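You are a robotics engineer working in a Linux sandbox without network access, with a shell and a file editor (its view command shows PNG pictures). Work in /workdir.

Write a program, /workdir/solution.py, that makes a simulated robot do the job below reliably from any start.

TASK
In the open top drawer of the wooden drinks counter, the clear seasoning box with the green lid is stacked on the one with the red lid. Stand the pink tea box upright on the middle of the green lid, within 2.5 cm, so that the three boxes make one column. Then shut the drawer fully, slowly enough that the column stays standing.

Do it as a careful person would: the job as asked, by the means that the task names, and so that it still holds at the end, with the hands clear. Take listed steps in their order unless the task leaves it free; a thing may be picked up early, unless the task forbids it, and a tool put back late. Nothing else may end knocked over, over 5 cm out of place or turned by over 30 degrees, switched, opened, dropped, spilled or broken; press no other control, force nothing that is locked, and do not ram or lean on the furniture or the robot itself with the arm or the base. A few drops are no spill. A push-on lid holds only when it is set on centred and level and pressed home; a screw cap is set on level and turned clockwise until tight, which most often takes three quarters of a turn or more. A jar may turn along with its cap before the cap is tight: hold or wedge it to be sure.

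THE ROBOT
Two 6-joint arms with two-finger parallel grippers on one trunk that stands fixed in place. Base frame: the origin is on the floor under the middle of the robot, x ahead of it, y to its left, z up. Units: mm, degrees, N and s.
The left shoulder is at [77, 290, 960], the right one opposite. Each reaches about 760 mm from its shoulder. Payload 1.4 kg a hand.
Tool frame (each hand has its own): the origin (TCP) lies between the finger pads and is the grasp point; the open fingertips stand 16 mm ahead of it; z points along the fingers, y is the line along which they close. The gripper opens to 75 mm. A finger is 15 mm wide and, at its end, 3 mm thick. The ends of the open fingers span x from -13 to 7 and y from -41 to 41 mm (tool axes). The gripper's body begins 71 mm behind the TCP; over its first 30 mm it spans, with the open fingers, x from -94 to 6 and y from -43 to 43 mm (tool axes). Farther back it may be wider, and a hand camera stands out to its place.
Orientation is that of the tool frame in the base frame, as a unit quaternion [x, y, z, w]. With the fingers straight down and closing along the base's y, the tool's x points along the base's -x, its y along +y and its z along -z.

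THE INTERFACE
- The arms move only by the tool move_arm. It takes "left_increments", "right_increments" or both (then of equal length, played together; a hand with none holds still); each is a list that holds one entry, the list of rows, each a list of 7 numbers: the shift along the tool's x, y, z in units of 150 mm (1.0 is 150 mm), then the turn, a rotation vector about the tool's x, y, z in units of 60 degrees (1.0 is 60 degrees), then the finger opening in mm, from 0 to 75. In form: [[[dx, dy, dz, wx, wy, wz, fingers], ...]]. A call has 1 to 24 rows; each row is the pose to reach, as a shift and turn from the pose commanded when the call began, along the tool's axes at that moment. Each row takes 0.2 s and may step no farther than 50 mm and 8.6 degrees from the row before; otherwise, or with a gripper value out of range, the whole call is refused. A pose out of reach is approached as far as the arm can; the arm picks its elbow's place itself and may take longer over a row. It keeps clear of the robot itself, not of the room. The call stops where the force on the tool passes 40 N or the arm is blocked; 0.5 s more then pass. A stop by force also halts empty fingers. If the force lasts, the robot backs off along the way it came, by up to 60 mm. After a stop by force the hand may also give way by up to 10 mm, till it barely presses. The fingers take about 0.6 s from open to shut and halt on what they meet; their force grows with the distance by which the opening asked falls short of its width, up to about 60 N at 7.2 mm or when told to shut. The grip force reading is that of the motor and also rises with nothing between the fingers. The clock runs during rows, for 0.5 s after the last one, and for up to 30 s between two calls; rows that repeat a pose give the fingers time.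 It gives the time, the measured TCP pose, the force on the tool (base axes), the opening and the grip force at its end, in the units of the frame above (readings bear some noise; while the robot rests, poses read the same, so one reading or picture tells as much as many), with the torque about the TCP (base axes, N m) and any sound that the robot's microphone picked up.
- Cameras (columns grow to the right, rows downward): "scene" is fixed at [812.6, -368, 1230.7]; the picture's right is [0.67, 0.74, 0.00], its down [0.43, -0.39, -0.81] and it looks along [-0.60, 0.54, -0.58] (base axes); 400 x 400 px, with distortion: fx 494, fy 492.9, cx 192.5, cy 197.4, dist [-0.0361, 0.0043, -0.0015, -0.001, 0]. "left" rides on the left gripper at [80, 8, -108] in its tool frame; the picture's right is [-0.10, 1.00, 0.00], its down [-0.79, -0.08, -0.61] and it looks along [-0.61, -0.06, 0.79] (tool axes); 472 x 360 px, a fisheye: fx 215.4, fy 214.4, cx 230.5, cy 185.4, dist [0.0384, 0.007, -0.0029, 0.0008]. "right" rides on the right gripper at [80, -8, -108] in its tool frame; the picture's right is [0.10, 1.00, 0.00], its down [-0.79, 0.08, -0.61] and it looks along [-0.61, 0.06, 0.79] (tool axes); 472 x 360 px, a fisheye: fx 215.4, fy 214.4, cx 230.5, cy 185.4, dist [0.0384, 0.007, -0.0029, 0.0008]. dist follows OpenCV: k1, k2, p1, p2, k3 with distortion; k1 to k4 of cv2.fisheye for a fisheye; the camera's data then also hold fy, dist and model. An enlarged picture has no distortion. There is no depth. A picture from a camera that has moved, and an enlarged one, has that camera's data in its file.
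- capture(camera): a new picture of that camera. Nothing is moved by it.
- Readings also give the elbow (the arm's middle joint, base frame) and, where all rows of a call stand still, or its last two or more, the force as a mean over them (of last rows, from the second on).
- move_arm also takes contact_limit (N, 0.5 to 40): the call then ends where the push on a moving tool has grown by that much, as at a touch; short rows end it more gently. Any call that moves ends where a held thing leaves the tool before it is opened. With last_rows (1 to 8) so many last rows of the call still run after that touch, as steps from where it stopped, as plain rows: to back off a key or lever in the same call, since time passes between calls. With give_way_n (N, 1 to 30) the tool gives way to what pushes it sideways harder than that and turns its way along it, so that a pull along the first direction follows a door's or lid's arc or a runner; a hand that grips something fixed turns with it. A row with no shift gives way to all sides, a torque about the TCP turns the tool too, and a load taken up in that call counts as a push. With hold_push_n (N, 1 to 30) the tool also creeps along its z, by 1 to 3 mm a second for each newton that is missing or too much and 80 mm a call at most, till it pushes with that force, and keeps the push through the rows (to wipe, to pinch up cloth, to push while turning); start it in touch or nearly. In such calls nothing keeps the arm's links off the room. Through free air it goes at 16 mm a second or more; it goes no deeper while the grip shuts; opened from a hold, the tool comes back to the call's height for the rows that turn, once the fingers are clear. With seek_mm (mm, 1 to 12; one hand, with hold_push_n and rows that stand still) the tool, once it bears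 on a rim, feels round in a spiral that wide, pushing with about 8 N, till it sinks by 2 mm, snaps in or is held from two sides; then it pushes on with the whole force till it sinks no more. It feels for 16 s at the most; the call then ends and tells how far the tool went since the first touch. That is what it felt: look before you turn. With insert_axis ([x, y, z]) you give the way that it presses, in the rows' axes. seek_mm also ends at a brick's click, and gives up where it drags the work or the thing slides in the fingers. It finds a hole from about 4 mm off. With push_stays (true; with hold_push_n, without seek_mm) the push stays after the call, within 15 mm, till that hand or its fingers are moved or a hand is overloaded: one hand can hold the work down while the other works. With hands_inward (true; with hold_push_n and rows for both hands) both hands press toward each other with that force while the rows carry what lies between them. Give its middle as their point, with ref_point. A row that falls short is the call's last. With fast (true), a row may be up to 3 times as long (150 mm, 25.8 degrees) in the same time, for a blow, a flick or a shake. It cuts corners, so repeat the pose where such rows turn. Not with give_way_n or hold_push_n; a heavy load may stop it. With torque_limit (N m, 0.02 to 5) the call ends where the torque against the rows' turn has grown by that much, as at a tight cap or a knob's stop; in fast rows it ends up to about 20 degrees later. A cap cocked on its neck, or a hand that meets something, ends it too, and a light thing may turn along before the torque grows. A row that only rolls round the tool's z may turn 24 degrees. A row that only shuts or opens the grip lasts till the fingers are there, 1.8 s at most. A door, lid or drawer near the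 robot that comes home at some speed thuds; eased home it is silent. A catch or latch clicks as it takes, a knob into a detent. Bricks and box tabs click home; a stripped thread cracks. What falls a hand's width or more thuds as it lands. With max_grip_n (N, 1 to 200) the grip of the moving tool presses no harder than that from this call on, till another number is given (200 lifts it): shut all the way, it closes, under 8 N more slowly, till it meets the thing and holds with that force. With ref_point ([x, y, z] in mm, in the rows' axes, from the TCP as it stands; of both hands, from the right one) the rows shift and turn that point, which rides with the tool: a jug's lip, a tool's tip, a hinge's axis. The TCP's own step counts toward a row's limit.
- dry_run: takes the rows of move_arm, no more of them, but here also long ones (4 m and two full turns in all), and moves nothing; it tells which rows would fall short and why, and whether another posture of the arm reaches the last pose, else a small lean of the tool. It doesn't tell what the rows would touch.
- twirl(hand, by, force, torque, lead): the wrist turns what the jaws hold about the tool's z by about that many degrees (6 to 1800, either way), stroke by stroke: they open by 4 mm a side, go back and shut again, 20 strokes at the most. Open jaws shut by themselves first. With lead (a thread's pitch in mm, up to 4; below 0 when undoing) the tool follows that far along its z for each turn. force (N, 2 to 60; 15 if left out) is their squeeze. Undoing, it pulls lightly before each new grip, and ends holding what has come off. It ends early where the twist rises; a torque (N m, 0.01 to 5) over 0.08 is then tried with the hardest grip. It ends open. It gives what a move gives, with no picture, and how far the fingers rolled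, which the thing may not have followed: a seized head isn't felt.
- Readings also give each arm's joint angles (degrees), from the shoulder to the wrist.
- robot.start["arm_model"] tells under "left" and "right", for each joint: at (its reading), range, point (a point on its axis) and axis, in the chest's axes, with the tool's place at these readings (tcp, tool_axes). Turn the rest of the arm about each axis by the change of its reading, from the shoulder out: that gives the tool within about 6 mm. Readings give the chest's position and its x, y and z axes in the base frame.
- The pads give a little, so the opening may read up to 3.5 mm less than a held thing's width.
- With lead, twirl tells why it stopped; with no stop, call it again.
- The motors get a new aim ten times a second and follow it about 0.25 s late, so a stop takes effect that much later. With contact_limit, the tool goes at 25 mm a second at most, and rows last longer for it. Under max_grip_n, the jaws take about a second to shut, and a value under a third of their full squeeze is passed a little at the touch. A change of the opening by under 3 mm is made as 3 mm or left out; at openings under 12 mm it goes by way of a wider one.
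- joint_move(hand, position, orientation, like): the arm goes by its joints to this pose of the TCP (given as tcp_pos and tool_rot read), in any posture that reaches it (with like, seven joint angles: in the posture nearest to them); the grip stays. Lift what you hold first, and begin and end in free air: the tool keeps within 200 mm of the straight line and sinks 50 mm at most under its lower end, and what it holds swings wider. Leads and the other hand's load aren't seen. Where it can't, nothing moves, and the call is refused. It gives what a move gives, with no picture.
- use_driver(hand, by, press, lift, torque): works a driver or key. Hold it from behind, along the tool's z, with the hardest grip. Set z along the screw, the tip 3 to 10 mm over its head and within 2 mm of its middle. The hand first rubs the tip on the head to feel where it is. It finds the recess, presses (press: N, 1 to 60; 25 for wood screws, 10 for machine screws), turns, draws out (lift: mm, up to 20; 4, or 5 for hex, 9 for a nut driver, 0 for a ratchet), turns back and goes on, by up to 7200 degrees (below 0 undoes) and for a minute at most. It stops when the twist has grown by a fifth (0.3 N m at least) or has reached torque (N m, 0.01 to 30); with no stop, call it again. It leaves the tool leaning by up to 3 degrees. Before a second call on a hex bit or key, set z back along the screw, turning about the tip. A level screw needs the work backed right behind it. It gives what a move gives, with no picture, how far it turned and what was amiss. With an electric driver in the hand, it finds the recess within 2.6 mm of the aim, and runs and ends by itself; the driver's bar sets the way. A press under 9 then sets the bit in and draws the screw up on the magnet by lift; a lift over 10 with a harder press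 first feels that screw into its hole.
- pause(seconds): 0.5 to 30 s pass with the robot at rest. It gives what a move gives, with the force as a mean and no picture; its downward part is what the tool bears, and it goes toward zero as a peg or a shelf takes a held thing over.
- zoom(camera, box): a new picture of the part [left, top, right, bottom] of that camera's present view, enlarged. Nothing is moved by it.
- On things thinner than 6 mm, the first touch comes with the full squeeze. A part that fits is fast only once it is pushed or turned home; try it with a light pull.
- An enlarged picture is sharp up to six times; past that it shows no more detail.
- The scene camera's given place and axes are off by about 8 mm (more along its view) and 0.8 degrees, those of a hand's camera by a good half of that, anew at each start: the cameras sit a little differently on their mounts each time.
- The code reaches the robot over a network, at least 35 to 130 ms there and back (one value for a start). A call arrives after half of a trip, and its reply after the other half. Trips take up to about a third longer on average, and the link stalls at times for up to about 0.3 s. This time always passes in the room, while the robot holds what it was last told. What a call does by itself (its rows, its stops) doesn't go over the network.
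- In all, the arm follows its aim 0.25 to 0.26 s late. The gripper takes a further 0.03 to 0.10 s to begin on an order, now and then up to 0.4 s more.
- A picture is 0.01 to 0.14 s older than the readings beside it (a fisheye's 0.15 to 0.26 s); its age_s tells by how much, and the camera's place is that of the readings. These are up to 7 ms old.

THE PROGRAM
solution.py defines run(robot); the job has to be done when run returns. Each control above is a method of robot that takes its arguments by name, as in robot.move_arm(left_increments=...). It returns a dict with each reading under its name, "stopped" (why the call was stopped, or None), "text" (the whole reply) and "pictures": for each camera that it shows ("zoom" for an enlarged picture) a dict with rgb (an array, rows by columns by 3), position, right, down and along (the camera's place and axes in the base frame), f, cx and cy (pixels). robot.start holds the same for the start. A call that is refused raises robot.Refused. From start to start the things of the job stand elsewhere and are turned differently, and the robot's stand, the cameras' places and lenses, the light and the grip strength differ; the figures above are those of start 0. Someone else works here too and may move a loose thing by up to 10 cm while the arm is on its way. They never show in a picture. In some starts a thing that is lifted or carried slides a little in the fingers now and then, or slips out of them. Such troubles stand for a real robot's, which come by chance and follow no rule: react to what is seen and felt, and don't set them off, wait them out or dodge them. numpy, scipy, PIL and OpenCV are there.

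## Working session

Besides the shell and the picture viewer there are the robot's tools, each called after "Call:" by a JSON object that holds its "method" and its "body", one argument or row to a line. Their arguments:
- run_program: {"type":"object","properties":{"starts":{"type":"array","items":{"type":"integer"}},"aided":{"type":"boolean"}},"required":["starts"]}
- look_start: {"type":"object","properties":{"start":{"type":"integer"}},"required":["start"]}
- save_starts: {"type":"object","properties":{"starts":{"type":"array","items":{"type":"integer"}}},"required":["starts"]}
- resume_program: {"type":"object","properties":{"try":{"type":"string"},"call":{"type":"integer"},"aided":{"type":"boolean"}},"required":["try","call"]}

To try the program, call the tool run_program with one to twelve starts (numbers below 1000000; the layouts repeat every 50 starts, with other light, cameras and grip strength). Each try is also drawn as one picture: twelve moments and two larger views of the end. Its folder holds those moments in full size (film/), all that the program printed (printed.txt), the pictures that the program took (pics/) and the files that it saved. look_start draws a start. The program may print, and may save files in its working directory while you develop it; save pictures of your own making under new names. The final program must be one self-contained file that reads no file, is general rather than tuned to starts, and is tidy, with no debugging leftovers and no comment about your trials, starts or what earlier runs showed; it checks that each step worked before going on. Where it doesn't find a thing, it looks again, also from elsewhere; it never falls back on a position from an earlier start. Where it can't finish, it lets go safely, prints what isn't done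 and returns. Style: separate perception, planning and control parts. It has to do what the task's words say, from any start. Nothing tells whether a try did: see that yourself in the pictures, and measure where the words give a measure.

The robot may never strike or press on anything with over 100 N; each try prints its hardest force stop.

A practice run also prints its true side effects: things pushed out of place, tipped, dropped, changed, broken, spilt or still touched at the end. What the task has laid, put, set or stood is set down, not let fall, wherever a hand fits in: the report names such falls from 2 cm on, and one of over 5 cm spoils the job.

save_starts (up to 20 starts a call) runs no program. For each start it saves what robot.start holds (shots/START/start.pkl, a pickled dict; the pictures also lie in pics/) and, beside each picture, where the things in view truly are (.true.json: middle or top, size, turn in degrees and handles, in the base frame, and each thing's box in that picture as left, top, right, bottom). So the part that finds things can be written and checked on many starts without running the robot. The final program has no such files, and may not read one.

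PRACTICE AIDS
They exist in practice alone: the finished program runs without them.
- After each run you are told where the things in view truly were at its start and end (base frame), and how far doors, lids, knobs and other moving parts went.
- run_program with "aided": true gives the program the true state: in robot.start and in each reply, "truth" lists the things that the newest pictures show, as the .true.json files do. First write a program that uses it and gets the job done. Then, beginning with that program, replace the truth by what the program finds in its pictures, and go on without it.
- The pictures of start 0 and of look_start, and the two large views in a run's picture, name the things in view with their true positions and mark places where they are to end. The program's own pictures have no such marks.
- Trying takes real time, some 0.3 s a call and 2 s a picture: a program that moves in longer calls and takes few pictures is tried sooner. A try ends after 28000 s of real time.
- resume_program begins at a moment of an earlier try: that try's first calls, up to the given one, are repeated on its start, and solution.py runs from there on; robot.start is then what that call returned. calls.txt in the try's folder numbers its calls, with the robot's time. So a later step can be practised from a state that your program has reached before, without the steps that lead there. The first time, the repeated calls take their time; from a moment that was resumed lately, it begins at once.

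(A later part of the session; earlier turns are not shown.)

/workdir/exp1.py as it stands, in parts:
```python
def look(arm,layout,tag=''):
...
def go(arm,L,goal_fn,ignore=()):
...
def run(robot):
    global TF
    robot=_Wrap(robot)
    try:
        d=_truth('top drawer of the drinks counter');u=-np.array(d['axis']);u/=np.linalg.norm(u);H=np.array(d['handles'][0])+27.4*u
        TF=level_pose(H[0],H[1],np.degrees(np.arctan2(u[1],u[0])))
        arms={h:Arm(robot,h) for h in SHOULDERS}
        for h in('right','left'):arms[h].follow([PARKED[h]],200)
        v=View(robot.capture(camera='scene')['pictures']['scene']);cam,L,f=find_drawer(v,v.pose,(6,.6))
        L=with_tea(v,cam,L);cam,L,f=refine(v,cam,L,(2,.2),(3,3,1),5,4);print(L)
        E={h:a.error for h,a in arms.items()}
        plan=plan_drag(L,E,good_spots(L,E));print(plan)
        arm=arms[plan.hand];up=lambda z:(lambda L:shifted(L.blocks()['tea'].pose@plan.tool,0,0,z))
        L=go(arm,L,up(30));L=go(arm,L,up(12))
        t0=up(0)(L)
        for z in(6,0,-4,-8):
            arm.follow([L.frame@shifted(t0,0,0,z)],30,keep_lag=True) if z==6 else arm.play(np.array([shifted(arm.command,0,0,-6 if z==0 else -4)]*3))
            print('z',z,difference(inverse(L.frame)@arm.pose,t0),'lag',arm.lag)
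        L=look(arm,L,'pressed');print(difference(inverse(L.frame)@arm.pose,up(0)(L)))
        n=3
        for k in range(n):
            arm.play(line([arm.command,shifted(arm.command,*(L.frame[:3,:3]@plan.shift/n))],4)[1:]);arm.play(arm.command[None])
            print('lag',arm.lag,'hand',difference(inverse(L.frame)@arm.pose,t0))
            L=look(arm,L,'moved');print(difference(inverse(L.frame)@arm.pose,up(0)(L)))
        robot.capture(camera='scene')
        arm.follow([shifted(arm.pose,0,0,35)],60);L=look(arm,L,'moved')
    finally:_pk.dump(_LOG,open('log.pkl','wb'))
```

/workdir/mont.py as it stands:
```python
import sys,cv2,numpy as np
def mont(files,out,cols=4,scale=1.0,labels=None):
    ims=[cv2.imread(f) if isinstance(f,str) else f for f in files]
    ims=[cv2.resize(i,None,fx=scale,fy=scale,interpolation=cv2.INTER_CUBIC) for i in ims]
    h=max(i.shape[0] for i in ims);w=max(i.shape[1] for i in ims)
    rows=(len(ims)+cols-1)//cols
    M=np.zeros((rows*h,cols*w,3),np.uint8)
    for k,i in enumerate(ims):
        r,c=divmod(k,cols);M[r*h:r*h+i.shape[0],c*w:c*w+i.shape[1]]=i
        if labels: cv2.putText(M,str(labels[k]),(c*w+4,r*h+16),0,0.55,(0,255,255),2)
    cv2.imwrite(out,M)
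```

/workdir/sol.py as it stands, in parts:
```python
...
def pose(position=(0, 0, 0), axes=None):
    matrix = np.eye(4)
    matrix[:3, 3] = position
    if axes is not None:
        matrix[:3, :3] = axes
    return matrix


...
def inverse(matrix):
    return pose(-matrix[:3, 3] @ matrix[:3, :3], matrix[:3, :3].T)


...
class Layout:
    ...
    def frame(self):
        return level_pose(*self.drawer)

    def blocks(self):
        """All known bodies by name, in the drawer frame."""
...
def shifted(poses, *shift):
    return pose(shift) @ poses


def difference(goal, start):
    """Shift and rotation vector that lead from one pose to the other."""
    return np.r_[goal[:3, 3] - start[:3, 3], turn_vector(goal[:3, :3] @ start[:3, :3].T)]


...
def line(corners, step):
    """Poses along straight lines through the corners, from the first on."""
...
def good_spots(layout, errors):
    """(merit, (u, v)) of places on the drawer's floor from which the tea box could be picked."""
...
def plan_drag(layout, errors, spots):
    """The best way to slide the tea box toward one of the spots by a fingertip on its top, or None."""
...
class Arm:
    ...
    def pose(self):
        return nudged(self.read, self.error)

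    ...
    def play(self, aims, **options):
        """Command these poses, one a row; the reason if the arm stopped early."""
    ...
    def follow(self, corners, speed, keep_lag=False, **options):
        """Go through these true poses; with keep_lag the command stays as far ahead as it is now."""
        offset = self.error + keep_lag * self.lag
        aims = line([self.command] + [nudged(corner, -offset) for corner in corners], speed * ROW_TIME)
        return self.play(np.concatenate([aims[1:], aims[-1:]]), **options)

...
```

```bash
cd /workdir && cut -c1-250 runs/006_start0/printed.txt | head -40; echo; cut -c1-250 runs/006_start9/printed.txt | head -70; python -c "
from mont import mont;import glob
f=sorted(glob.glob('runs/006_start9/o_*.png'));mont(f[:8],'v/a.png',4,.5,[x[-7:] for x in f])"
```

```text
   #1 t1.9 right rows 6 d [ 114.4 -127.2  -36.1] at [238.7, -310.7, 999.6] F [0.3, 1.9, 0.6] gap 75.0 0.1   
   #2 t3.6 left rows 6 d [ 72.7 177.3 -29.6] at [237.5, 308.7, 1001.4] F [1.6, 0.2, 1.2] gap 75.0 0.0   
Layout(drawer=array([ 368.8, -100. ,   44.6]), opening=np.float64(299.2681862800938), lid=array([132.3, -74. ,   0.2]), tea=array([211.4, 128.4,   1.1]), tea_size=(130.0, 65.0, 75.0), tea_foot=574.0)
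Plan(hand='right', tool=array([[ -0.8,   0. ,   0.5,  -2.5],
       [  0.2,   0.9,   0.3, -19.6],
       [ -0.5,   0.3,  -0.8,  40.9],
       [  0. ,   0. ,   0. ,   1. ]]), merit=np.float64(1.2228585340356046), yaw_on_lid=None, shift=array([-16.4, -44.4,   0. ]))
to go [ 449.8  167.2 -317.2    6.4  -37.1   38.7]
route [array([-240.6,  -58.5,  999.6]), array([184.2,  68.7, 802.4]), array([209.2, 108.7, 682.4])] minroom 15.644364292172384 n 32 63
   #4 t12.6 right rows 12 d [-138.4  245.4  125.2] at [373.2, -67.0, 875.2] F [-1.9, -1.3, 1.0] gap 75.0 0.1   
lag [-0.2 -2.4  0.4 -0.5 -0.1 -0.5]
look  # 5 err [-9.1  9.8  0.8 -0.4 -1.3 -0.8] drift [-0.3  0.2  0.6] lid [133.8 -74.6   0.3] tea [211.1 129.   -0.1] true (array([211.6, 127.3, 611. ]), -180, 0) {'panel': 0.8, 'left ': 1.0, 'right': 0.99, 'workt': 0.98, 'lid': 0.95, 'tea': 0.91}
to go [ 181.8   75.7 -193.6    3.7  -13.1   14.5]
route [array([ 26.8,  33.7, 876. ]), array([183.6,  69.4, 802.4]), array([208.6, 109.4, 682.4])] minroom 14.35690797944335 n 26 32
   #6 t16.0 right rows 10 d [-86.7  62.2 197.7] at [452.0, 90.6, 740.8] F [-4.1, -4.0, 1.2] gap 75.0 0.0   
lag [-2.2 -2.7  3.8 -0.2  0.2  0.2]
look  # 7 err [-9.6  9.8 -0.8 -0.1 -1.5 -0.8] drift [-0.6 -0.1  0.7] lid [133.8 -74.2   0.3] tea [210.6 127.4   0.4] true (array([211.6, 127.3, 611. ]), -180, 0) {'workt': 1.0, 'lid': 1.0, 'tea': 0.93}
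to go [ 15.1  16.8 -57.6  -0.1   0.1   0.3]
route [array([193.2,  90.9, 740. ]), array([208.2, 107.7, 682.4])] minroom 16.24292835237523 n 8 8
   #8 t17.5 right rows 4 d [19.1 -4.3 54. ] at [449.9, 112.5, 689.1] F [-4.3, -4.4, 1.8] gap 75.0 0.0   
lag [-1.  -0.7  5.9  0.2  0.1 -0. ]
look  # 9 err [-9.8  8.7 -0.   0.6 -0.7 -0.9] drift [-0.3 -0.4  0.5] lid [133.8 -74.2   0.3] tea [211.5 128.7  -0. ] true (array([211.6, 127.3, 611. ]), -180, 0) {'workt': 0.0, 'tea': 0.91}
to go [ 2.7  1.7 -6.7 -1.3 -0.1 -0.3]
route [array([206.2, 107.3, 689.1]), array([208.9, 109. , 682.4])] minroom 14.741021988874024 n 2 2
   #10 t18.6 right rows 2 d [ 1.2 -0.8  7.3] at [453.4, 116.5, 681.7] F [-6.8, -6.7, 3.4] gap 75.0 0.0   
lag [1.8 0.2 5.2 0.4 0.  0.1]
look  # 11 err [-10.6   7.7   0.2   0.5  -0.2  -0.9] drift [-0.5 -0.3  0.4] lid [133.8 -74.2   0.3] tea [212.5 129.1  -0.2] true (array([211.6, 127.3, 611. ]), -180, 0) {'tea': 0.93}
to go [-0.3  2.   0.5 -0.4 -0.2 -0.3]
to go [ -0.3   2.  -17.5  -0.4  -0.2  -0.3]
route [array([210.2, 107.5, 681.9]), array([209.9, 109.5, 664.4])] minroom 12.0 n 3 3
   #12 t19.6 right rows 2 d [ 9.1 -4.1 14.5] at [452.8, 117.7, 666.8] F [0.0, -1.2, 0.9] gap 75.0 0.0   
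lag [ 2.8  0.2  7.8  0.8 -0.3 -0. ]
look  # 13 err [-9.8  8.6  0.3  1.  -0.3 -0.9] drift [-0.2 -0.1  0.5] lid [133.8 -74.2   0.3] tea [211.6 129.1   0. ] true (array([211.6, 127.3, 611. ]), -180, 0) {'tea': 0.92}
to go [-2.9  0.6 -2.7 -0.3  0.9  0.4]
   #14 t20.9 right rows 3 d [ 6.8 -2.4  5.7] at [449.7, 115.5, 655.9] F [-2.9, -3.0, 1.8] gap 75.0 0.1   
z 6 [-0.9  0.1  3.8 -0.2  0.5 -0.2] lag [ 2.1 -0.3  5.5  0.4 -0.1 -0.2]
   #15 t22.0 right rows 3 d [ 2.9 -2.   4.9] at [449.6, 115.7, 652.2] F [-4.3, -4.0, 2.9] gap 75.0 0.0   
z 0 [-0.8  0.3  0.1 -0.   0.5 -0.2] lag [ 2.  -0.1  7.8  0.4  0.1 -0.2]
   #16 t23.1 right rows 3 d [ 1.9 -1.3  3.3] at [450.8, 117.2, 651.4] F [-3.3, -3.7, 4.7] gap 75.0 0.1   
z -4 [ 1.1  0.5 -0.7 -0.   0.1 -0.2] lag [ 3.2  1.4 11.   0.7 -0.2 -0.2]

   #1 t2.1 right rows 7 d [  74.2 -184.2  -47.6] at [237.5, -311.4, 999.0] F [3.0, 0.8, 2.2] gap 75.1 0.0   
   #2 t4.1 left rows 7 d [133.8 167.6 -59.1] at [238.6, 309.6, 999.7] F [3.8, -0.6, 3.3] gap 75.1 0.1   
Layout(drawer=array([ 388.1, -112.6,   45.1]), opening=np.float64(301.84114209703176), lid=array([133. , -75.2,   0.3]), tea=array([220.7, 131.8,   0.1]), tea_size=(130.0, 65.0, 75.0), tea_foot=574.0)
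Plan(hand='right', tool=array([[ -0.8,   0. ,   0.5,  -2.5],
       [  0.2,   0.9,   0.3, -19.6],
       [ -0.5,   0.3,  -0.8,  40.9],
       [  0. ,   0. ,   0. ,   1. ]]), merit=np.float64(0.9819595104704478), yaw_on_lid=None, shift=array([-25.7, -47.8,   0. ]))
to go [ 465.3  145.7 -316.6    6.1  -37.3   38.4]
route [array([-247.1,  -33.6,  999. ]), array([158.2,  72.2, 802.4]), array([218.2, 112.2, 682.4])] minroom 11.642668241745355 n 31 62
   #4 t12.9 right rows 12 d [-137.2  229.5  126.5] at [369.9, -83.3, 874.6] F [-2.9, -2.9, 1.3] gap 75.1 0.1   
lag [-2.3 -2.8  1.1 -0.5  0.2 -0.6]
look  # 5 err [13.5 -7.1 -3.7 -3.9 -2.2  3. ] drift [-0.   0.2  0.2] lid [134.  -75.9   0.1] tea [220.5 132.4  -0.3] true (array([219.4, 132.2, 611. ]), -180, 0) {'panel': 0.89, 'left ': 1.0, 'right': 0.97, 'workt': 1.0, 'lid': 1.0, 'tea': 0.85}
to go [ 205.4   93.8 -188.5    7.1  -14.5   11.6]
route [array([ 12.4,  19. , 870.9]), array([145.1,  65.9, 806.7]), array([217.8, 112.8, 682.4])] minroom 10.798535675510806 n 22 33
   #6 t15.8 right rows 8 d [-78.9  73.7 159.8] at [437.4, 67.0, 775.2] F [-4.1, -3.1, 1.3] gap 75.1 0.1   
lag [ 1.5 -3.3  3.7 -0.4 -0.2 -0.2]
look  # 7 err [14.2 -6.7 -6.9 -3.8 -3.   2.8] drift [-0.   0.3  0.3] lid [134.5 -75.9   0.5] tea [219.7 132.6   0.4] true (array([219.4, 132.2, 611. ]), -180, 0) {'left ': 1.0, 'right': 0.48, 'workt': 1.0, 'lid': 1.0, 'tea': 0.93}
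to go [ 50.   36.  -85.9   3.3  -4.4   5. ]
route [array([167.3,  77. , 768.3]), array([217.3, 113. , 682.4])] minroom 10.975633327770367 n 11 12
   #8 t17.6 right rows 5 d [ 3.4  5.7 91.1] at [447.7, 119.5, 701.4] F [-5.3, -4.8, 2.0] gap 75.1 0.0   
lag [ 1.4 -2.8  4.3 -0.5 -0.4 -0.4]
look  # 9 err [14.7 -6.4 -8.5 -4.1 -2.9  2.8] drift [-0.1  0.7  0.5] lid [134.5 -75.9   0.5] tea [158.  130.8   0.9] true (array([157.9, 131.5, 611. ]), -180, 0) {'workt': 0.76, 'tea': 0.9}
to go [-56.6   4.6 -10.5   1.1  -0.7   1.4]
route [array([212.4, 106.6, 692.9]), array([155.8, 111.1, 682.4])] minroom -14.138079794443668 n 5 7
   #10 t19.1 right rows 3 d [ 33.6  -2.8 -19.1] at [418.6, 94.4, 688.8] F [4.1, 3.4, -3.0] gap 75.1 0.1   
lag [-0.3 -0.5 -5.6 -0.5  0.1 -0.3]
look  # 11 err [14.3 -5.6 -8.1 -3.1 -2.8  2.9] drift [-0.2  0.5  0.6] lid [134.3 -76.1   0.4] tea [158.9 131.6   1.3] true (array([157.9, 131.5, 611. ]), -180, 0) {'lid': 0.71, 'tea': 0.84}
to go [-17.6   1.5   1.7  -0.1   0.    1. ]
route [array([174.4, 110.4, 680.7]), array([156.8, 111.9, 682.4])] minroom -12.97342270404401 n 3 3
   #12 t20.2 right rows 2 d [ 14.2   1.5 -10.5] at [417.2, 93.1, 698.7] F [4.0, 4.5, -4.5] gap 75.1 0.1   
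lag [11.8  9.6  2.6  1.8 -2.3 -1. ]
look  # 13 err [14.  -5.5 -7.8 -3.  -3.6  2.8] drift [-0.1  0.7  0.8] lid [134.2 -76.1   0.5] tea [158.4 130.7   1.5] true (array([157.9, 131.5, 611. ]), -180, 0) {'workt': 1.0, 'lid': 1.0, 'tea': 0.88}
to go [-15.9   0.3  -8.5   0.4   4.    0.9]
route [array([172.3, 110.7, 690.9]), array([156.4, 111. , 682.4])] minroom -13.194492798951542 n 3 3
   #14 t21.4 right rows 2 d [17.6 -3.5 -2. ] at [414.5, 92.7, 699.2] F [2.7, 4.5, -3.6] gap 75.1 0.2   
lag [20.6 20.2 11.6  4.3 -5.2 -1.1]
look  # 15 err [13.8 -4.6 -7.4 -2.7 -3.9  2.8] drift [0.1 0.7 0.8] lid [134.  -76.3   0.4] tea [158.1 130.5   1.6] true (array([157.9, 131.5, 611. ]), -180, 0) {'workt': 1.0, 'lid': 1.0, 'tea': 0.86}
to go [-14.5  -2.3  -9.3   0.1   4.3  -0.2]
route [array([170.6, 113.1, 691.8]), array([156.1, 110.8, 682.4])] minroom -13.456432389175104 n 3 3
   #16 t22.5 right rows 2 d [16.1 -6.4 -0.4] at [411.8, 89.3, 699.9] F [1.4, 4.7, -1.6] gap 75.1 0.1   
lag [26.4 28.6 21.7  5.6 -7.  -0.2]
look  # 17 err [15.  -2.8 -6.3 -2.5 -4.2  2.9] drift [-0.3  0.6  0.4] lid [133.8 -76.4   0.5] tea [157.2 130.8   1.5] true (array([156.4, 131.5, 611. ]), -180, 0) {'workt': 1.0, 'lid': 1.0, 'tea': 0.87}
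to go [-13.3  -1.9 -11.2   0.2   2.6  -1.6]
route [array([168.4, 113.1, 693.6]), array([155.1, 111.1, 682.4])] minroom -14.50089223380739 n 3 3
   #18 t23.6 right rows 2 d [15.7 -7.2  2.9] at [410.2, 84.4, 696.1] F [4.6, 7.1, 1.0] gap 75.1 0.1   
lag [32.9 34.5 29.1  6.8 -7.8 -0.1]
look  # 19 err [15.5 -4.2 -4.9 -2.  -4.   2.6] drift [-0.1  0.6  0.6] lid [133.9 -76.2   0.5] tea [157.3 131.2   1. ] true (array([152.2, 131.5, 611. ]), -180, 0) {'workt': 1.0, 'lid': 0.77, 'tea': 0.82}
to go [ -8.1   2.2 -26.8  -0.9   1.5  -0.9]
route [array([163.2, 109.3, 691.2]), array([155.1, 111.5, 664.4])] minroom -14.768097892812603 n 4 4
   #20 t25.0 right rows 3 d [-36.2   7.4  14.8] at [412.6, 87.6, 681.7] F [-1.1, -1.4, 1.5] gap 75.1 0.1   
lag [ 9.7  7.3 12.4  1.8 -1.6 -0.1]
look  # 21 err [15.8 -4.1 -6.3 -2.2 -3.5  2.9] drift [-0.1  0.4  0.5] lid [133.4 -76.7   0.4] tea [158.6 134.2   1.6] true (array([152.2, 131.5, 611. ]), -180, 0) {'lid': 0.63, 'tea': 0.9}
to go [-10.8   4.7 -11.   -0.5   1.9   0.3]
route [array([167.4, 109.8, 675.4]), array([156.6, 114.5, 664.4])] minroom -12.952426224398279 n 3 3
   #22 t26.2 right rows 2 d [15.4 -0.6  4.6] at [411.3, 87.8, 679.3] F [3.2, 1.8, 3.0] gap 75.1 0.0   
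lag [19.3 11.9 21.   2.9 -3.4 -0.4]
look  # 23 err [17.4 -3.6 -6.  -2.5 -3.4  2.7] drift [0.  0.9 0.5] lid [133.6 -76.6   0.4] tea [156.4 133.7   1.5] true (array([152.2, 131.5, 611. ]), -180, 0) {'lid': 0.71, 'tea': 0.85}
to go [-13.8   3.9  -8.9   0.4   1.9   0.2]
route [array([168.1, 110. , 673.3]), array([154.3, 114. , 664.4])] minroom -15.289968965653413 n 3 3
   #24 t27.3 right rows 2 d [16.8 -0.6  1.6] at [409.8, 88.7, 677.8] F [4.6, 3.4, 3.2] gap 75.1 0.1   
lag [30.3 19.8 28.4  4.5 -5.4 -0.7]
look  # 25 err [17.8 -3.3 -5.7 -2.5 -3.5  2.6] drift [-0.4  0.4  0.4] lid [133.6 -76.6   0.4] tea [155.9 133.7   1.6] true (array([152.2, 131.5, 611. ]), -180, 0) {'lid': 0.74, 'tea': 0.85}
to go [-14.2   2.3  -7.7   0.2   2.6   0.1]
route [array([168.2, 111.7, 672.1]), array([154. , 114. , 664.4])] minroom -15.606323067022755 n 3 3
   #26 t28.4 right rows 2 d [16.2 -1.7  0.5] at [407.3, 87.7, 675.5] F [7.6, 5.2, 1.0] gap 75.1 0.1   
lag [39.5 27.3 33.8  5.9 -7.4 -1. ]
look  # 27 err [17.2 -3.1 -5.  -2.1 -3.6  2.8] drift [-0.3  0.7  0.5] lid [133.3 -76.9   0.4] tea [157.4 135.    1.8] true (array([150.8, 131.5, 611. ]), -180, 0) {'lid': 1.0, 'tea': 0.86}
to go [-9.9  1.9 -6.1 -0.   2.8 -0.1]
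route [array([165.4, 113.3, 670.5]), array([155.5, 115.3, 664.4])] minroom -13.94367920360885 n 3 3
   #28 t29.6 right rows 2 d [11.6 -1.3  1.5] at [400.6, 84.0, 670.3] F [3.3, 1.3, 5.2] gap 75.1 0.1   
```

View /workdir/runs/006_start9/film.png

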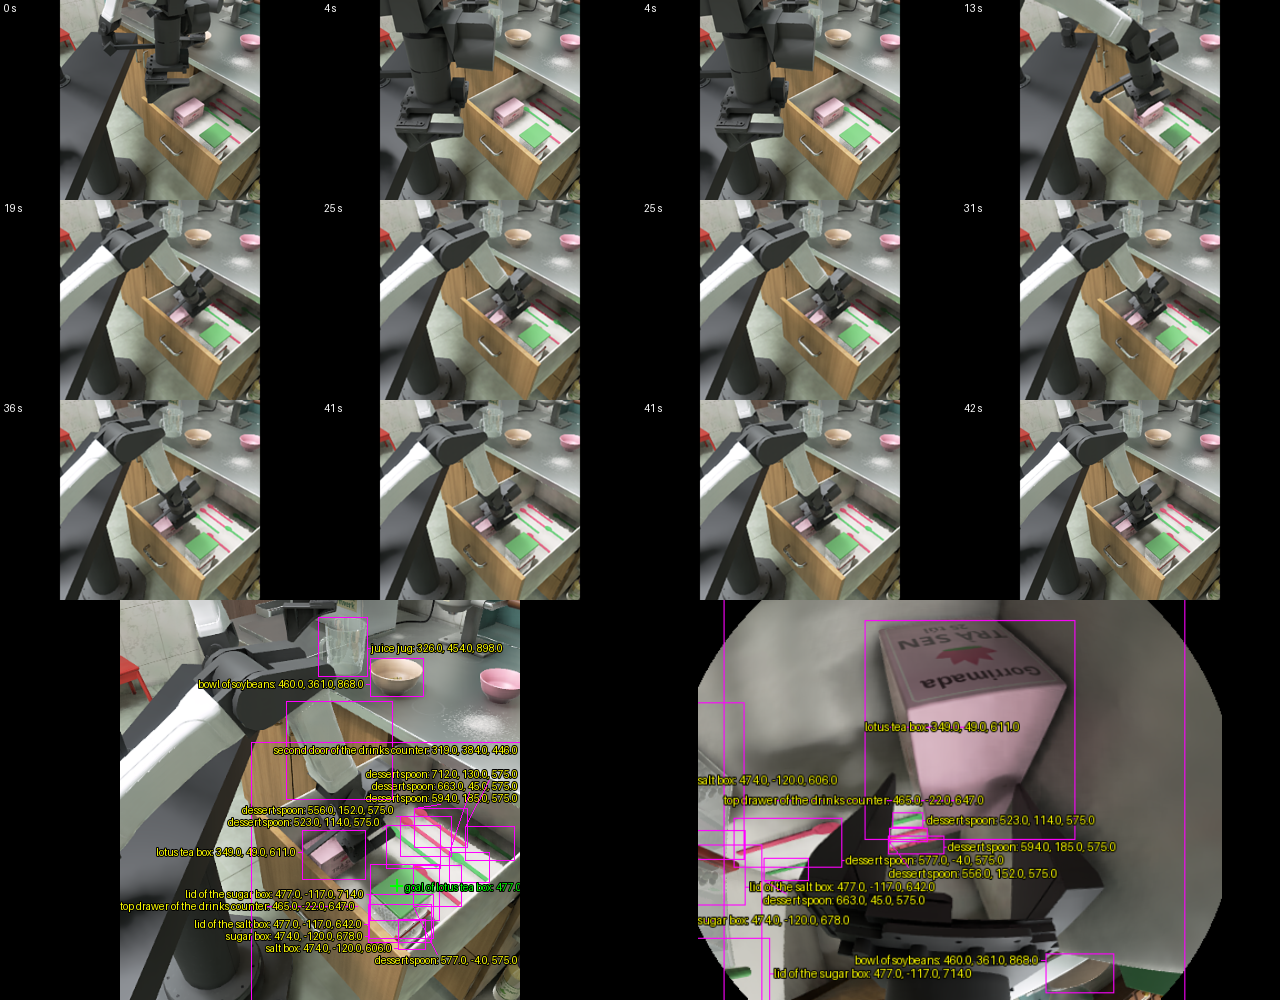

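View /workdir/v/a.png

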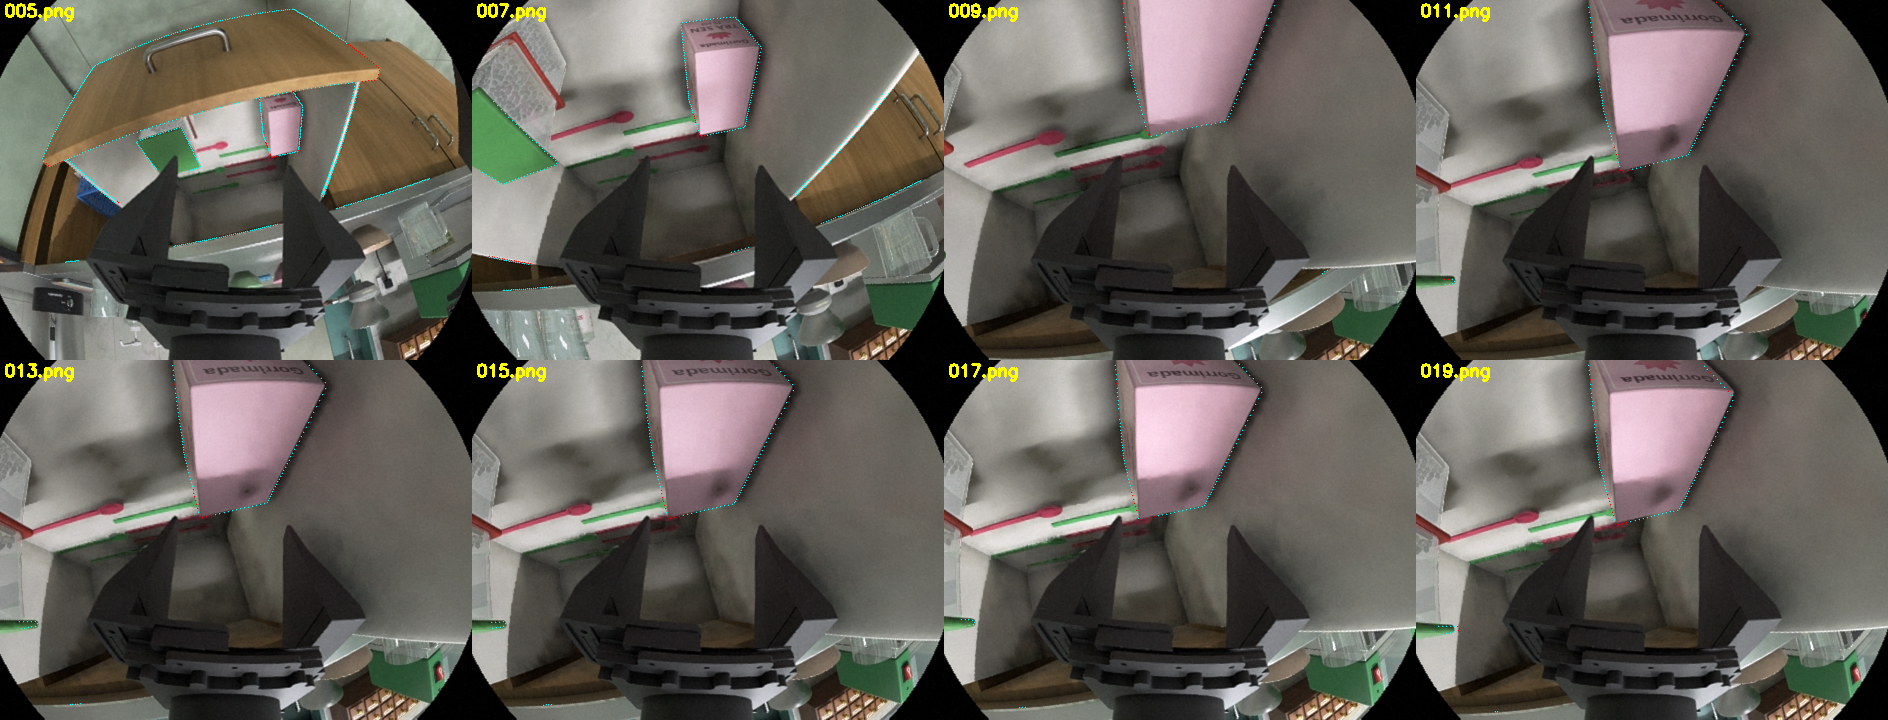

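```bash
cd /workdir && python - <<'E'
s=open('exp1.py').read()
a=s.index("        E={h:a.error")
s=s[:a]+'''        E={h:a.error for h,a in arms.items()}
        plan=plan_drag(L,E,good_spots(L,E));print(plan)
        arm=arms[plan.hand];up=lambda z:(lambda L:shifted(L.blocks()['tea'].pose@plan.tool,0,0,z))
        tea0=L.tea
        L=go(arm,L,up(70))
        if np.abs(L.tea-tea0).max()>15: print('MOVED');return
        L=go(arm,L,up(30))
        if np.abs(L.tea-tea0).max()>15: print('MOVED');return
        L=go(arm,L,up(12))
        t0=up(0)(L)
        arm.follow([L.frame@shifted(t0,0,0,0)],30,keep_lag=True)
        print('touch',difference(inverse(L.frame)@arm.pose,t0),'lag',arm.lag)
        for z in range(3):
            arm.play(np.array([shifted(arm.command,0,0,-8)]*3))
            print('z',z,difference(inverse(L.frame)@arm.pose,t0),'lag',arm.lag)
        L=look(arm,L,'pressed');print(difference(inverse(L.frame)@arm.pose,up(0)(L)))
        way=L.frame[:3,:3]@plan.shift;way/=np.linalg.norm(way)
        for k in range(7):
            arm.play(np.array([*line([arm.command,shifted(arm.command,*(way*14))],4)[1:],shifted(arm.command,*(way*14))]))
            print('lag',arm.lag,'hand',difference(inverse(L.frame)@arm.pose,t0))
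            L=look(arm,L,'moved');print('slip',difference(inverse(L.frame)@arm.pose,up(0)(L)))
            if np.linalg.norm(difference(inverse(L.frame)@arm.pose,t0)[:2])>np.linalg.norm(plan.shift)-5:break
        robot.capture(camera='scene')
        arm.follow([arm.pose,shifted(arm.pose,0,0,35)],60);L=look(arm,L,'moved')
    finally:_pk.dump(_LOG,open('log.pkl','wb'))
'''
open('exp1.py','w').write(s)
E
cat sol.py devhooks.py exp1.py > solution.py
```

```text
(no output)
```

Call:
{"method": "run_program", "body": {
  "starts": [0,22,25],
  "aided": true
}}

```text
start 0: the program ran to its end; ended at 40 s after 41 calls; force stops 0; side effects: none; picture: runs/007_start0/film.png
truly, at the start (base frame, mm): lotus tea box middle [440.0, 132.0, 611.0], turned -135.0 degrees; lid of the sugar box middle [526.0, -68.0, 714.0], turned to -0.0 degrees (shut 0.0, open 110.0); top drawer of the drinks counter middle [514.0, 26.0, 647.0], slid to 300.0 (shut 0.0, open 391.0); dessert bowl middle [551.0, 197.0, 866.0], turned 135.0 degrees; bowl of soybeans middle [460.0, 361.0, 868.0], turned 135.0 degrees; juice jug middle [326.0, 454.0, 898.0], turned -135.0 degrees; dessert bowl middle [646.0, 102.0, 866.0], turned 135.0 degrees; sugar box middle [523.0, -71.0, 678.0], turned 135.0 degrees; lid of the salt box middle [526.0, -68.0, 642.0], turned to -0.0 degrees (shut 0.0, open 110.0); salt box middle [523.0, -71.0, 606.0], turned 135.0 degrees
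truly, at the end (base frame, mm): lotus tea box middle [467.0, 92.0, 611.0], turned -138.0 degrees; lid of the sugar box middle [526.0, -68.0, 714.0], turned to -0.0 degrees (shut 0.0, open 110.0); top drawer of the drinks counter middle [514.0, 26.0, 647.0], slid to 300.0 (shut 0.0, open 391.0); sugar box middle [523.0, -71.0, 678.0], turned 135.0 degrees; lid of the salt box middle [526.0, -68.0, 642.0], turned to -0.0 degrees (shut 0.0, open 110.0); dessert spoon middle [572.0, 163.0, 575.0], turned 135.0 degrees; dessert spoon middle [627.0, 45.0, 575.0], turned 135.0 degrees; salt box middle [523.0, -71.0, 606.0], turned 135.0 degrees; dessert spoon middle [605.0, 201.0, 575.0], turned 135.0 degrees; juice jug middle [326.0, 454.0, 898.0], turned -135.0 degrees; dessert bowl middle [551.0, 197.0, 866.0], turned 135.0 degrees; dessert spoon middle [712.0, 94.0, 575.0], turned 135.0 degrees; dessert spoon middle [643.0, 234.0, 575.0], turned 135.0 degrees; dessert bowl middle [646.0, 102.0, 866.0], turned 135.0 degrees; bowl of soybeans middle [460.0, 361.0, 868.0], turned 135.0 degrees; motor switch of the cane press middle [261.0, 575.0, 1090.0], turned to -12.0 degrees (shut -12.0, open 12.0)
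truly, parts that move: lid of the sugar box turns from 0 (shut) to 110 (open) degrees: -0 at the start, -0 to -0 on the way, -0 at the end; top drawer of the drinks counter slides from 0 (shut) to 391 (open) mm: 300 at the start, 300 to 300 on the way, 300 at the end; lid of the salt box turns from 0 (shut) to 110 (open) degrees: -0 at the start, -0 to -0 on the way, -0 at the end; motor switch of the cane press turns from -12 (shut) to 12 (open) degrees: -12 at the start, -12 to -12 on the way, -12 at the end
a': 0.93}
slip [ 6.7 -0.7 -1.8  2.2 -3.   1.8]
   #29 t30.3 right rows 5 d [  1.9 -12.4  -6.3] at [466.1, 119.4, 647.9] F [2.9, 4.7, 1.5] gap 75.0 0.0   
lag [ 3.8 26.7 22.8  5.1 -0.9  1.3] hand [10.4 -8.2 -2.9  3.3 -4.3  1.5]
look moved # 30 err [-11.7   8.8   1.6   1.3  -0.5  -0.5] drift [-0.1 -0.3  0.3] lid [134.5 -74.7   0.2] tea [217.2 124.2  -1.7] true (array([218. , 126.6, 611. ]), -182, 0) {'tea': 0.88}
slip [ 7.2 -2.4 -2.9  3.1 -4.4  3. ]
   #31 t32.1 right rows 5 d [  1.9 -12.4  -6.3] at [472.7, 107.4, 648.4] F [6.3, 8.2, -0.6] gap 75.0 0.6   
lag [ 4.6 27.5 23.3  5.4 -1.1  1.4] hand [  7.5 -20.2  -2.4   3.3  -4.7   1.8]
look moved # 32 err [-12.5  10.3   0.9   1.2  -0.5  -0.3] drift [ 0.  -0.5  0.1] lid [134.5 -74.7   0.2] tea [214.  114.2  -2.3] true (array([215.1, 115.3, 611. ]), -182, 0) {'tea': 0.93}
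slip [ 7.3 -4.  -3.1  3.1 -4.7  3.9]
   #33 t33.9 right rows 5 d [  1.9 -12.4  -6.3] at [479.1, 94.8, 647.5] F [0.5, 3.5, 2.9] gap 75.0 0.3   
lag [ 5.3 27.6 22.4  5.5 -1.1  1.5] hand [  3.7 -32.1  -4.    3.3  -4.7   2. ]
look moved # 34 err [-11.9  10.5   1.4   0.9  -0.4  -0.4] drift [-0.3 -0.4  0.3] lid [134.5 -74.7   0.2] tea [210.7 103.2  -2.6] true (array([210.9, 103.9, 611. ]), -182, 0) {'workt': 0.0, 'lid': 0.0, 'tea': 0.92}
slip [ 7.1 -6.7 -3.5  3.1 -4.5  4.1]
   #35 t35.8 right rows 5 d [  1.9 -12.4  -6.3] at [485.0, 83.8, 647.7] F [3.0, 5.3, 1.7] gap 75.0 0.1   
lag [ 5.4 29.4 22.6  5.6 -1.2  1.6] hand [  0.8 -44.3  -3.3   3.2  -4.6   2. ]
look moved # 36 err [-12.4  14.3   1.4   0.6  -0.7  -0.2] drift [-0.2 -0.4  0.3] lid [134.5 -74.6   0.1] tea [209.6  95.8  -2.5] true (array([207.4,  93.3, 611. ]), -183, 0) {'workt': 0.81, 'lid': 1.0, 'tea': 0.93}
slip [ 6.9 -8.2 -3.3  2.7 -4.6  4.4]
   #37 t37.6 right rows 5 d [  1.9 -12.4  -6.3] at [491.9, 69.0, 647.8] F [4.1, 4.8, 0.3] gap 75.0 0.7   
lag [ 6.5 27.3 22.7  5.5 -1.4  1.2] hand [ -2.4 -56.7  -3.2   2.5  -4.6   2. ]
look moved # 38 err [-13.8  16.7   1.4   0.5  -0.6   0.2] drift [-0.4  0.1  0.3] lid [134.5 -74.7   0.1] tea [205.3  85.1  -2.7] true (array([202.4,  79.9, 611. ]), -183, 0) {'workt': 1.0, 'lid': 1.0, 'tea': 0.9}
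slip [  6.5 -10.3  -3.2   2.5  -4.5   4.6]
   #40 t40.1 right rows 8 d [-45.7  33.5 -30.2] at [490.8, 69.6, 676.9] F [4.3, 2.5, -2.6] gap 75.0 0.1   
look moved # 41 err [-14.1  17.1   0.2  -0.3  -1.1   0.4] drift [-0.6  0.2  0.3] lid [134.5 -74.6   0.1] tea [205.8  87.5  -2.2] true (array([202.4,  79.9, 611. ]), -183, 0) {'workt': 1.0, 'lid': 0.47, 'tea': 0.95}

start 22: the program ran to its end; ended at 40 s after 37 calls; force stops 0; side effects: none; picture: runs/007_start22/film.png
truly, at the start (base frame, mm): lotus tea box middle [465.0, 54.0, 611.0], turned -135.0 degrees; lid of the sugar box middle [491.0, -32.0, 714.0], turned to -0.0 degrees (shut 0.0, open 110.0); top drawer of the drinks counter middle [479.0, 62.0, 647.0], slid to 300.0 (shut 0.0, open 391.0); bowl of soybeans middle [424.0, 396.0, 868.0], turned 135.0 degrees; dessert bowl middle [614.0, 332.0, 866.0], turned 135.0 degrees; juice jug middle [291.0, 489.0, 898.0], turned -135.0 degrees; sugar box middle [488.0, -35.0, 678.0], turned 135.0 degrees; lid of the salt box middle [491.0, -32.0, 642.0], turned to -0.0 degrees (shut 0.0, open 110.0); dessert bowl middle [710.0, 236.0, 866.0], turned 135.0 degrees; salt box middle [488.0, -35.0, 606.0], turned 135.0 degrees; dessert spoon middle [537.0, 199.0, 575.0], turned 135.0 degrees; dessert spoon middle [570.0, 236.0, 575.0], turned 135.0 degrees; takeaway cup middle [757.0, 49.0, 890.0], turned 135.0 degrees; dessert spoon middle [607.0, 269.0, 575.0], turned 135.0 degrees; dessert spoon middle [591.0, 81.0, 575.0], turned 135.0 degrees
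truly, at the end (base frame, mm): lotus tea box middle [439.0, 66.0, 611.0], turned -145.0 degrees; lid of the sugar box middle [493.0, -35.0, 714.0], turned to -0.0 degrees (shut 0.0, open 110.0); top drawer of the drinks counter middle [479.0, 62.0, 647.0], slid to 300.1 (shut 0.0, open 391.0); sugar box middle [490.0, -38.0, 678.0], turned 135.0 degrees; lid of the salt box middle [494.0, -35.0, 642.0], turned to -0.0 degrees (shut 0.0, open 110.0); salt box middle [490.0, -38.0, 606.0], turned 135.0 degrees; dessert spoon middle [591.0, 81.0, 575.0], turned 135.0 degrees; dessert spoon middle [537.0, 199.0, 575.0], turned 135.0 degrees; dessert spoon middle [570.0, 236.0, 575.0], turned 135.0 degrees; dessert spoon middle [677.0, 129.0, 575.0], turned 135.0 degrees; dessert spoon middle [607.0, 269.0, 575.0], turned 135.0 degrees; dessert spoon middle [725.0, 215.0, 575.0], turned 135.0 degrees; bowl of soybeans middle [424.0, 396.0, 868.0], turned 135.0 degrees; dessert bowl middle [614.0, 332.0, 866.0], turned 135.0 degrees; dessert bowl middle [710.0, 236.0, 866.0], turned 135.0 degrees; takeaway cup middle [757.0, 49.0, 890.0], turned 135.0 degrees
truly, parts that move: lid of the sugar box turns from 0 (shut) to 110 (open) degrees: -0 at the start, -0 to -0 on the way, -0 at the end; top drawer of the drinks counter slides from 0 (shut) to 391 (open) mm: 300 at the start, 300 to 300.1 on the way, 300.1 at the end; lid of the salt box turns from 0 (shut) to 110 (open) degrees: -0 at the start, -0 to -0 on the way, -0 at the end; second door of the drinks counter turns from 0 (shut) to 110 (open) degrees: 0 at the start, 0 to 0 on the way, 0 at the end
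3  5.9 -5.8 -7.1 -1.   0.5]
look moved # 26 err [  2.1 -11.2  -1.9   3.8   1.4  -0.9] drift [-0.1  0.  -0.3] lid [139.3 -79.7  -4.1] tea [174.1  14.7  -3.6] true (array([172.7,  10.6, 611. ]), -182, 0) {'workt': 0.62, 'lid': 0.92, 'tea': 0.91}
slip [-1.8 -1.  -4.7 -7.  -0.6  4.7]
   #27 t31.1 left rows 5 d [ 4.  12.4 -5.2] at [423.0, 61.8, 648.5] F [2.7, -2.5, 1.7] gap 74.9 0.1   
lag [ 32.  -18.9  20.8  -4.5  -6.2   0.3] hand [-6.9 16.4 -4.6 -7.2 -1.1  0.4]
look moved # 28 err [  5.2 -11.8  -2.2   3.5   1.4  -1.3] drift [-0.1  0.1 -0.4] lid [139.8 -80.1  -3.8] tea [174.2  17.6  -6. ] true (array([170.6,  15.6, 611. ]), -184, 0) {'workt': 0.91, 'lid': 0.92, 'tea': 0.9}
slip [-3.2  2.9 -4.9 -7.5 -0.4  6.8]
   #29 t33.0 left rows 5 d [ 4.  12.4 -5.2] at [410.6, 67.7, 648.1] F [2.4, -1.6, 2.1] gap 74.9 0.7   
lag [ 32.1 -19.4  20.4  -4.7  -6.4   0.4] hand [-9.9 26.7 -5.3 -7.7 -0.8  0. ]
look moved # 30 err [  8.9 -11.5  -2.4   3.4   1.3  -2. ] drift [-0.1 -0.3 -0. ] lid [139.3 -81.   -4.2] tea [173.   23.4  -9.6] true (array([167.8,  24. , 611. ]), -187, 0) {'workt': 0.92, 'lid': 0.92, 'tea': 0.86}
slip [-5.2  6.9 -5.5 -7.9 -0.   9.8]
   #31 t34.9 left rows 5 d [ 4.  12.4 -5.2] at [400.4, 72.9, 647.5] F [5.1, -3.6, -0.4] gap 74.9 0.1   ['the left wrist leant on something, up to 6 N']
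lag [ 34.4 -20.5  19.8  -4.5  -6.6   0.2] hand [-10.6  35.2  -6.1  -7.9  -1.   -0.9]
look moved # 32 err [ 14.4 -12.3  -2.4   3.1   1.1  -3.3] drift [-0.2  0.3  0.1] lid [136.7 -80.8  -4. ] tea [172.7  27.  -13. ] true (array([164.9,  31.1, 611. ]), -189, 0) {'workt': 0.99, 'lid': 0.93, 'tea': 0.88}
slip [-6.5  9.  -6.1 -8.3  0.2 11.7]
   #33 t36.8 left rows 5 d [ 4.  12.4 -5.2] at [401.9, 72.6, 653.8] F [9.5, -5.5, -2.2] gap 74.9 0.0   ['the left wrist leant on something, up to 13 N']
lag [ 48.4 -27.1  26.1  -4.9  -9.3  -0.6] hand [ -6.4  29.5   0.2 -10.5  -2.3  -3.1]
look moved # 34 err [ 19.  -13.   -2.2   3.1   0.8  -4.1] drift [-0.5  0.1  0.1] lid [134.8 -80.6  -4.2] tea [174.3  24.9 -13.9] true (array([164.9,  31.1, 611. ]), -189, 0) {'workt': 1.0, 'lid': 0.98, 'tea': 0.9}
slip [ -4.8   6.    0.4 -10.8  -1.   10.8]
   #36 t39.7 left rows 10 d [-11.7 -73.7 -35.2] at [401.5, 72.4, 686.1] F [0.3, -1.3, -2.5] gap 74.9 0.1   ['the left wrist leant on something, up to 12 N']
look moved # 37 err [15.4 -9.4 -5.1  3.3  1.2 -4.2] drift [-0.3 -0.1 -0.1] lid [135.1 -83.3  -4.1] tea [175.2  25.3 -13.7] true (array([164.9,  31.1, 611. ]), -189, 0) {'workt': 1.0, 'lid': 1.0, 'tea': 0.92}

start 25: the program ran to its end; ended at 32 s after 29 calls; force stops 0; side effects: none; picture: runs/007_start25/film.png
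truly, at the start (base frame, mm): lotus tea box middle [525.0, 123.0, 611.0], turned -180.0 degrees; lid of the sugar box middle [474.0, -70.0, 714.0], turned to -0.0 degrees (shut 0.0, open 110.0); top drawer of the drinks counter middle [532.0, 5.0, 647.0], slid to 300.0 (shut 0.0, open 391.0); sugar box middle [470.0, -70.0, 678.0], turned 90.0 degrees; lid of the salt box middle [474.0, -70.0, 642.0], turned to -0.0 degrees (shut 0.0, open 110.0); takeaway cup middle [720.0, -200.0, 890.0], turned 90.0 degrees; salt box middle [470.0, -70.0, 606.0], turned 90.0 degrees; dessert bowl middle [720.0, -74.0, 866.0], turned 90.0 degrees; takeaway cup middle [720.0, -295.0, 890.0], turned 90.0 degrees; takeaway cup middle [720.0, -390.0, 890.0], turned 90.0 degrees; dessert bowl middle [720.0, 61.0, 866.0], turned 90.0 degrees; dessert spoon middle [625.0, -61.0, 575.0], turned 90.0 degrees
truly, at the end (base frame, mm): lotus tea box middle [542.0, 110.0, 611.0], turned 173.0 degrees; lid of the sugar box middle [475.0, -70.0, 714.0], turned to -0.0 degrees (shut 0.0, open 110.0); top drawer of the drinks counter middle [532.0, 5.0, 647.0], slid to 299.9 (shut 0.0, open 391.0); dessert spoon middle [670.0, 61.0, 575.0], turned 90.0 degrees; dessert spoon middle [625.0, -61.0, 575.0], turned 90.0 degrees; sugar box middle [470.0, -70.0, 678.0], turned 90.0 degrees; lid of the salt box middle [475.0, -70.0, 642.0], turned to -0.0 degrees (shut 0.0, open 110.0); dessert spoon middle [720.0, 64.0, 575.0], turned 90.0 degrees; salt box middle [470.0, -70.0, 606.0], turned 90.0 degrees; dessert spoon middle [770.0, 61.0, 575.0], turned 90.0 degrees; dessert spoon middle [720.0, -87.0, 575.0], turned 90.0 degrees; dessert bowl middle [720.0, 61.0, 866.0], turned 90.0 degrees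; dessert bowl middle [720.0, -74.0, 866.0], turned 90.0 degrees; bowl of soybeans middle [730.0, 280.0, 868.0], turned 90.0 degrees; second drawer of the drinks counter middle [832.0, 5.0, 415.0], slid to 0.0 (shut 0.0, open 391.0); takeaway cup middle [720.0, -200.0, 890.0], turned 90.0 degrees
truly, parts that move: lid of the sugar box turns from 0 (shut) to 110 (open) degrees: -0 at the start, -0 to -0 on the way, -0 at the end; top drawer of the drinks counter slides from 0 (shut) to 391 (open) mm: 300 at the start, 299.9 to 300 on the way, 299.9 at the end; lid of the salt box turns from 0 (shut) to 110 (open) degrees: -0 at the start, -0 to -0 on the way, -0 at the end; second door of the drinks counter turns from 0 (shut) to 110 (open) degrees: 0 at the start, 0 to 0 on the way, 0 at the end; second drawer of the drinks counter slides from 0 (shut) to 391 (open) mm: 0 at the start, 0 to 0 on the way, 0 at the end
  #16 t20.6 left rows 3 d [ 3.4 -4.1  8.8] at [540.8, 102.9, 652.2] F [-1.8, 0.9, 1.0] gap 74.9 0.0   
touch [ 1.1 -0.5  1.1 -0.3 -0.2 -0.1] lag [ 0.7 -0.5  4.6 -0.1 -0.2 -0.2]
   #17 t21.8 left rows 3 d [ 4.1 -2.4  6.5] at [542.6, 102.1, 650.5] F [-4.8, 2.6, 4.6] gap 74.9 0.1   
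z 0 [ 2.9 -1.2 -0.6 -0.1 -0.5 -0.1] lag [ 2.5 -1.3 10.9  0.1 -0.5 -0.2]
   #18 t23.0 left rows 3 d [ 4.1 -2.4  6.5] at [546.7, 102.3, 649.0] F [-6.1, 4.1, 7.4] gap 74.9 0.1   
z 1 [ 7.  -1.  -2.1  0.6 -1.4  0.1] lag [ 6.6 -1.1 17.4  0.7 -1.4 -0. ]
   #19 t24.2 left rows 3 d [ 4.1 -2.4  6.5] at [550.2, 102.5, 647.6] F [-5.8, 2.2, 8.9] gap 74.9 0.0   
z 2 [10.5 -0.7 -3.5  1.2 -2.2  0.3] lag [10.1 -0.9 24.   1.3 -2.1  0.3]
look pressed # 20 err [10.2 -1.2  4.5  2.5  0.1 -2.3] drift [ 0.4  0.4 -0.6] lid [132.5 -73.1  -0.6] tea [189.7 118.3  -0.2] true (array([188.6, 120. , 611. ]), 180, 0) {'workt': 1.0, 'tea': 0.94}
[ 4.8 -2.1 -0.4  1.  -2.3  0.7]
   #21 t25.9 left rows 5 d [ -4.4 -13.1  -2. ] at [549.8, 99.8, 645.7] F [-8.4, 4.1, 8.1] gap 74.9 0.2   
lag [ 6.6 10.1 22.1  3.8 -1.   0.3] hand [ 9.  -4.5 -2.3  3.5 -1.2  0.2]
look moved # 22 err [10.5 -1.1  5.4  2.5  0.6 -2.3] drift [ 0.2  0.2 -0.7] lid [132.5 -73.1  -0.6] tea [189.8 117.1  -0.5] true (array([188.6, 120. , 611. ]), 180, 0) {'workt': 0.83, 'tea': 0.89}
slip [ 4.7 -3.5 -1.3  3.5 -0.8  1.1]
   #23 t27.8 left rows 5 d [ -4.4 -13.1  -2. ] at [555.6, 93.9, 645.4] F [-6.0, 5.8, 8.0] gap 74.9 0.4   
lag [ 9.2 17.8 21.8  4.4 -1.5  1. ] hand [ 15.1 -10.2  -1.6   4.1  -1.3   0.8]
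look moved # 24 err [ 9.9 -0.4  5.8  2.8  1.1 -2.2] drift [ 0.1  0.4 -0.7] lid [132.5 -73.1  -0.6] tea [194. 115.  -2.] true (array([192.6, 116. , 611. ]), 180, 0) {'workt': 0.87, 'tea': 0.66}
slip [ 6.4 -6.1 -1.3  4.5 -0.9  3.4]
   #25 t29.8 left rows 5 d [ -4.4 -13.1  -2. ] at [563.7, 78.3, 646.5] F [-5.4, 6.2, 7.1] gap 74.9 0.2   
lag [14.2 15.9 22.9  3.6 -2.5  1. ] hand [ 22.9 -25.   -0.2   3.6  -1.8   0.9]
look moved # 26 err [11.1  0.2  3.8  2.8  0.1 -2.1] drift [ 0.2  0.1 -0.6] lid [132.5 -73.1  -0.6] tea [201.5 104.8  -1.8] true (array([198.6, 105. , 611. ]), 174, 0) {'workt': 0.91, 'tea': 0.54}
slip [  8.2 -10.9  -2.1   3.5  -2.8   3.2]
   #28 t32.2 left rows 7 d [-39.5  31.9 -35.1] at [564.6, 81.1, 675.1] F [5.8, -3.2, -2.4] gap 74.9 0.2   
look moved # 29 err [11.1  1.9  0.3  2.9  0.3 -1.9] drift [-0.1  0.3 -0.6] lid [132.5 -72.9  -0.5] tea [201.2 106.2  -6.1] true (array([199.6, 105. , 611. ]), 174, 0) {'workt': 0.96, 'lid': 1.0, 'tea': 0.89}
```

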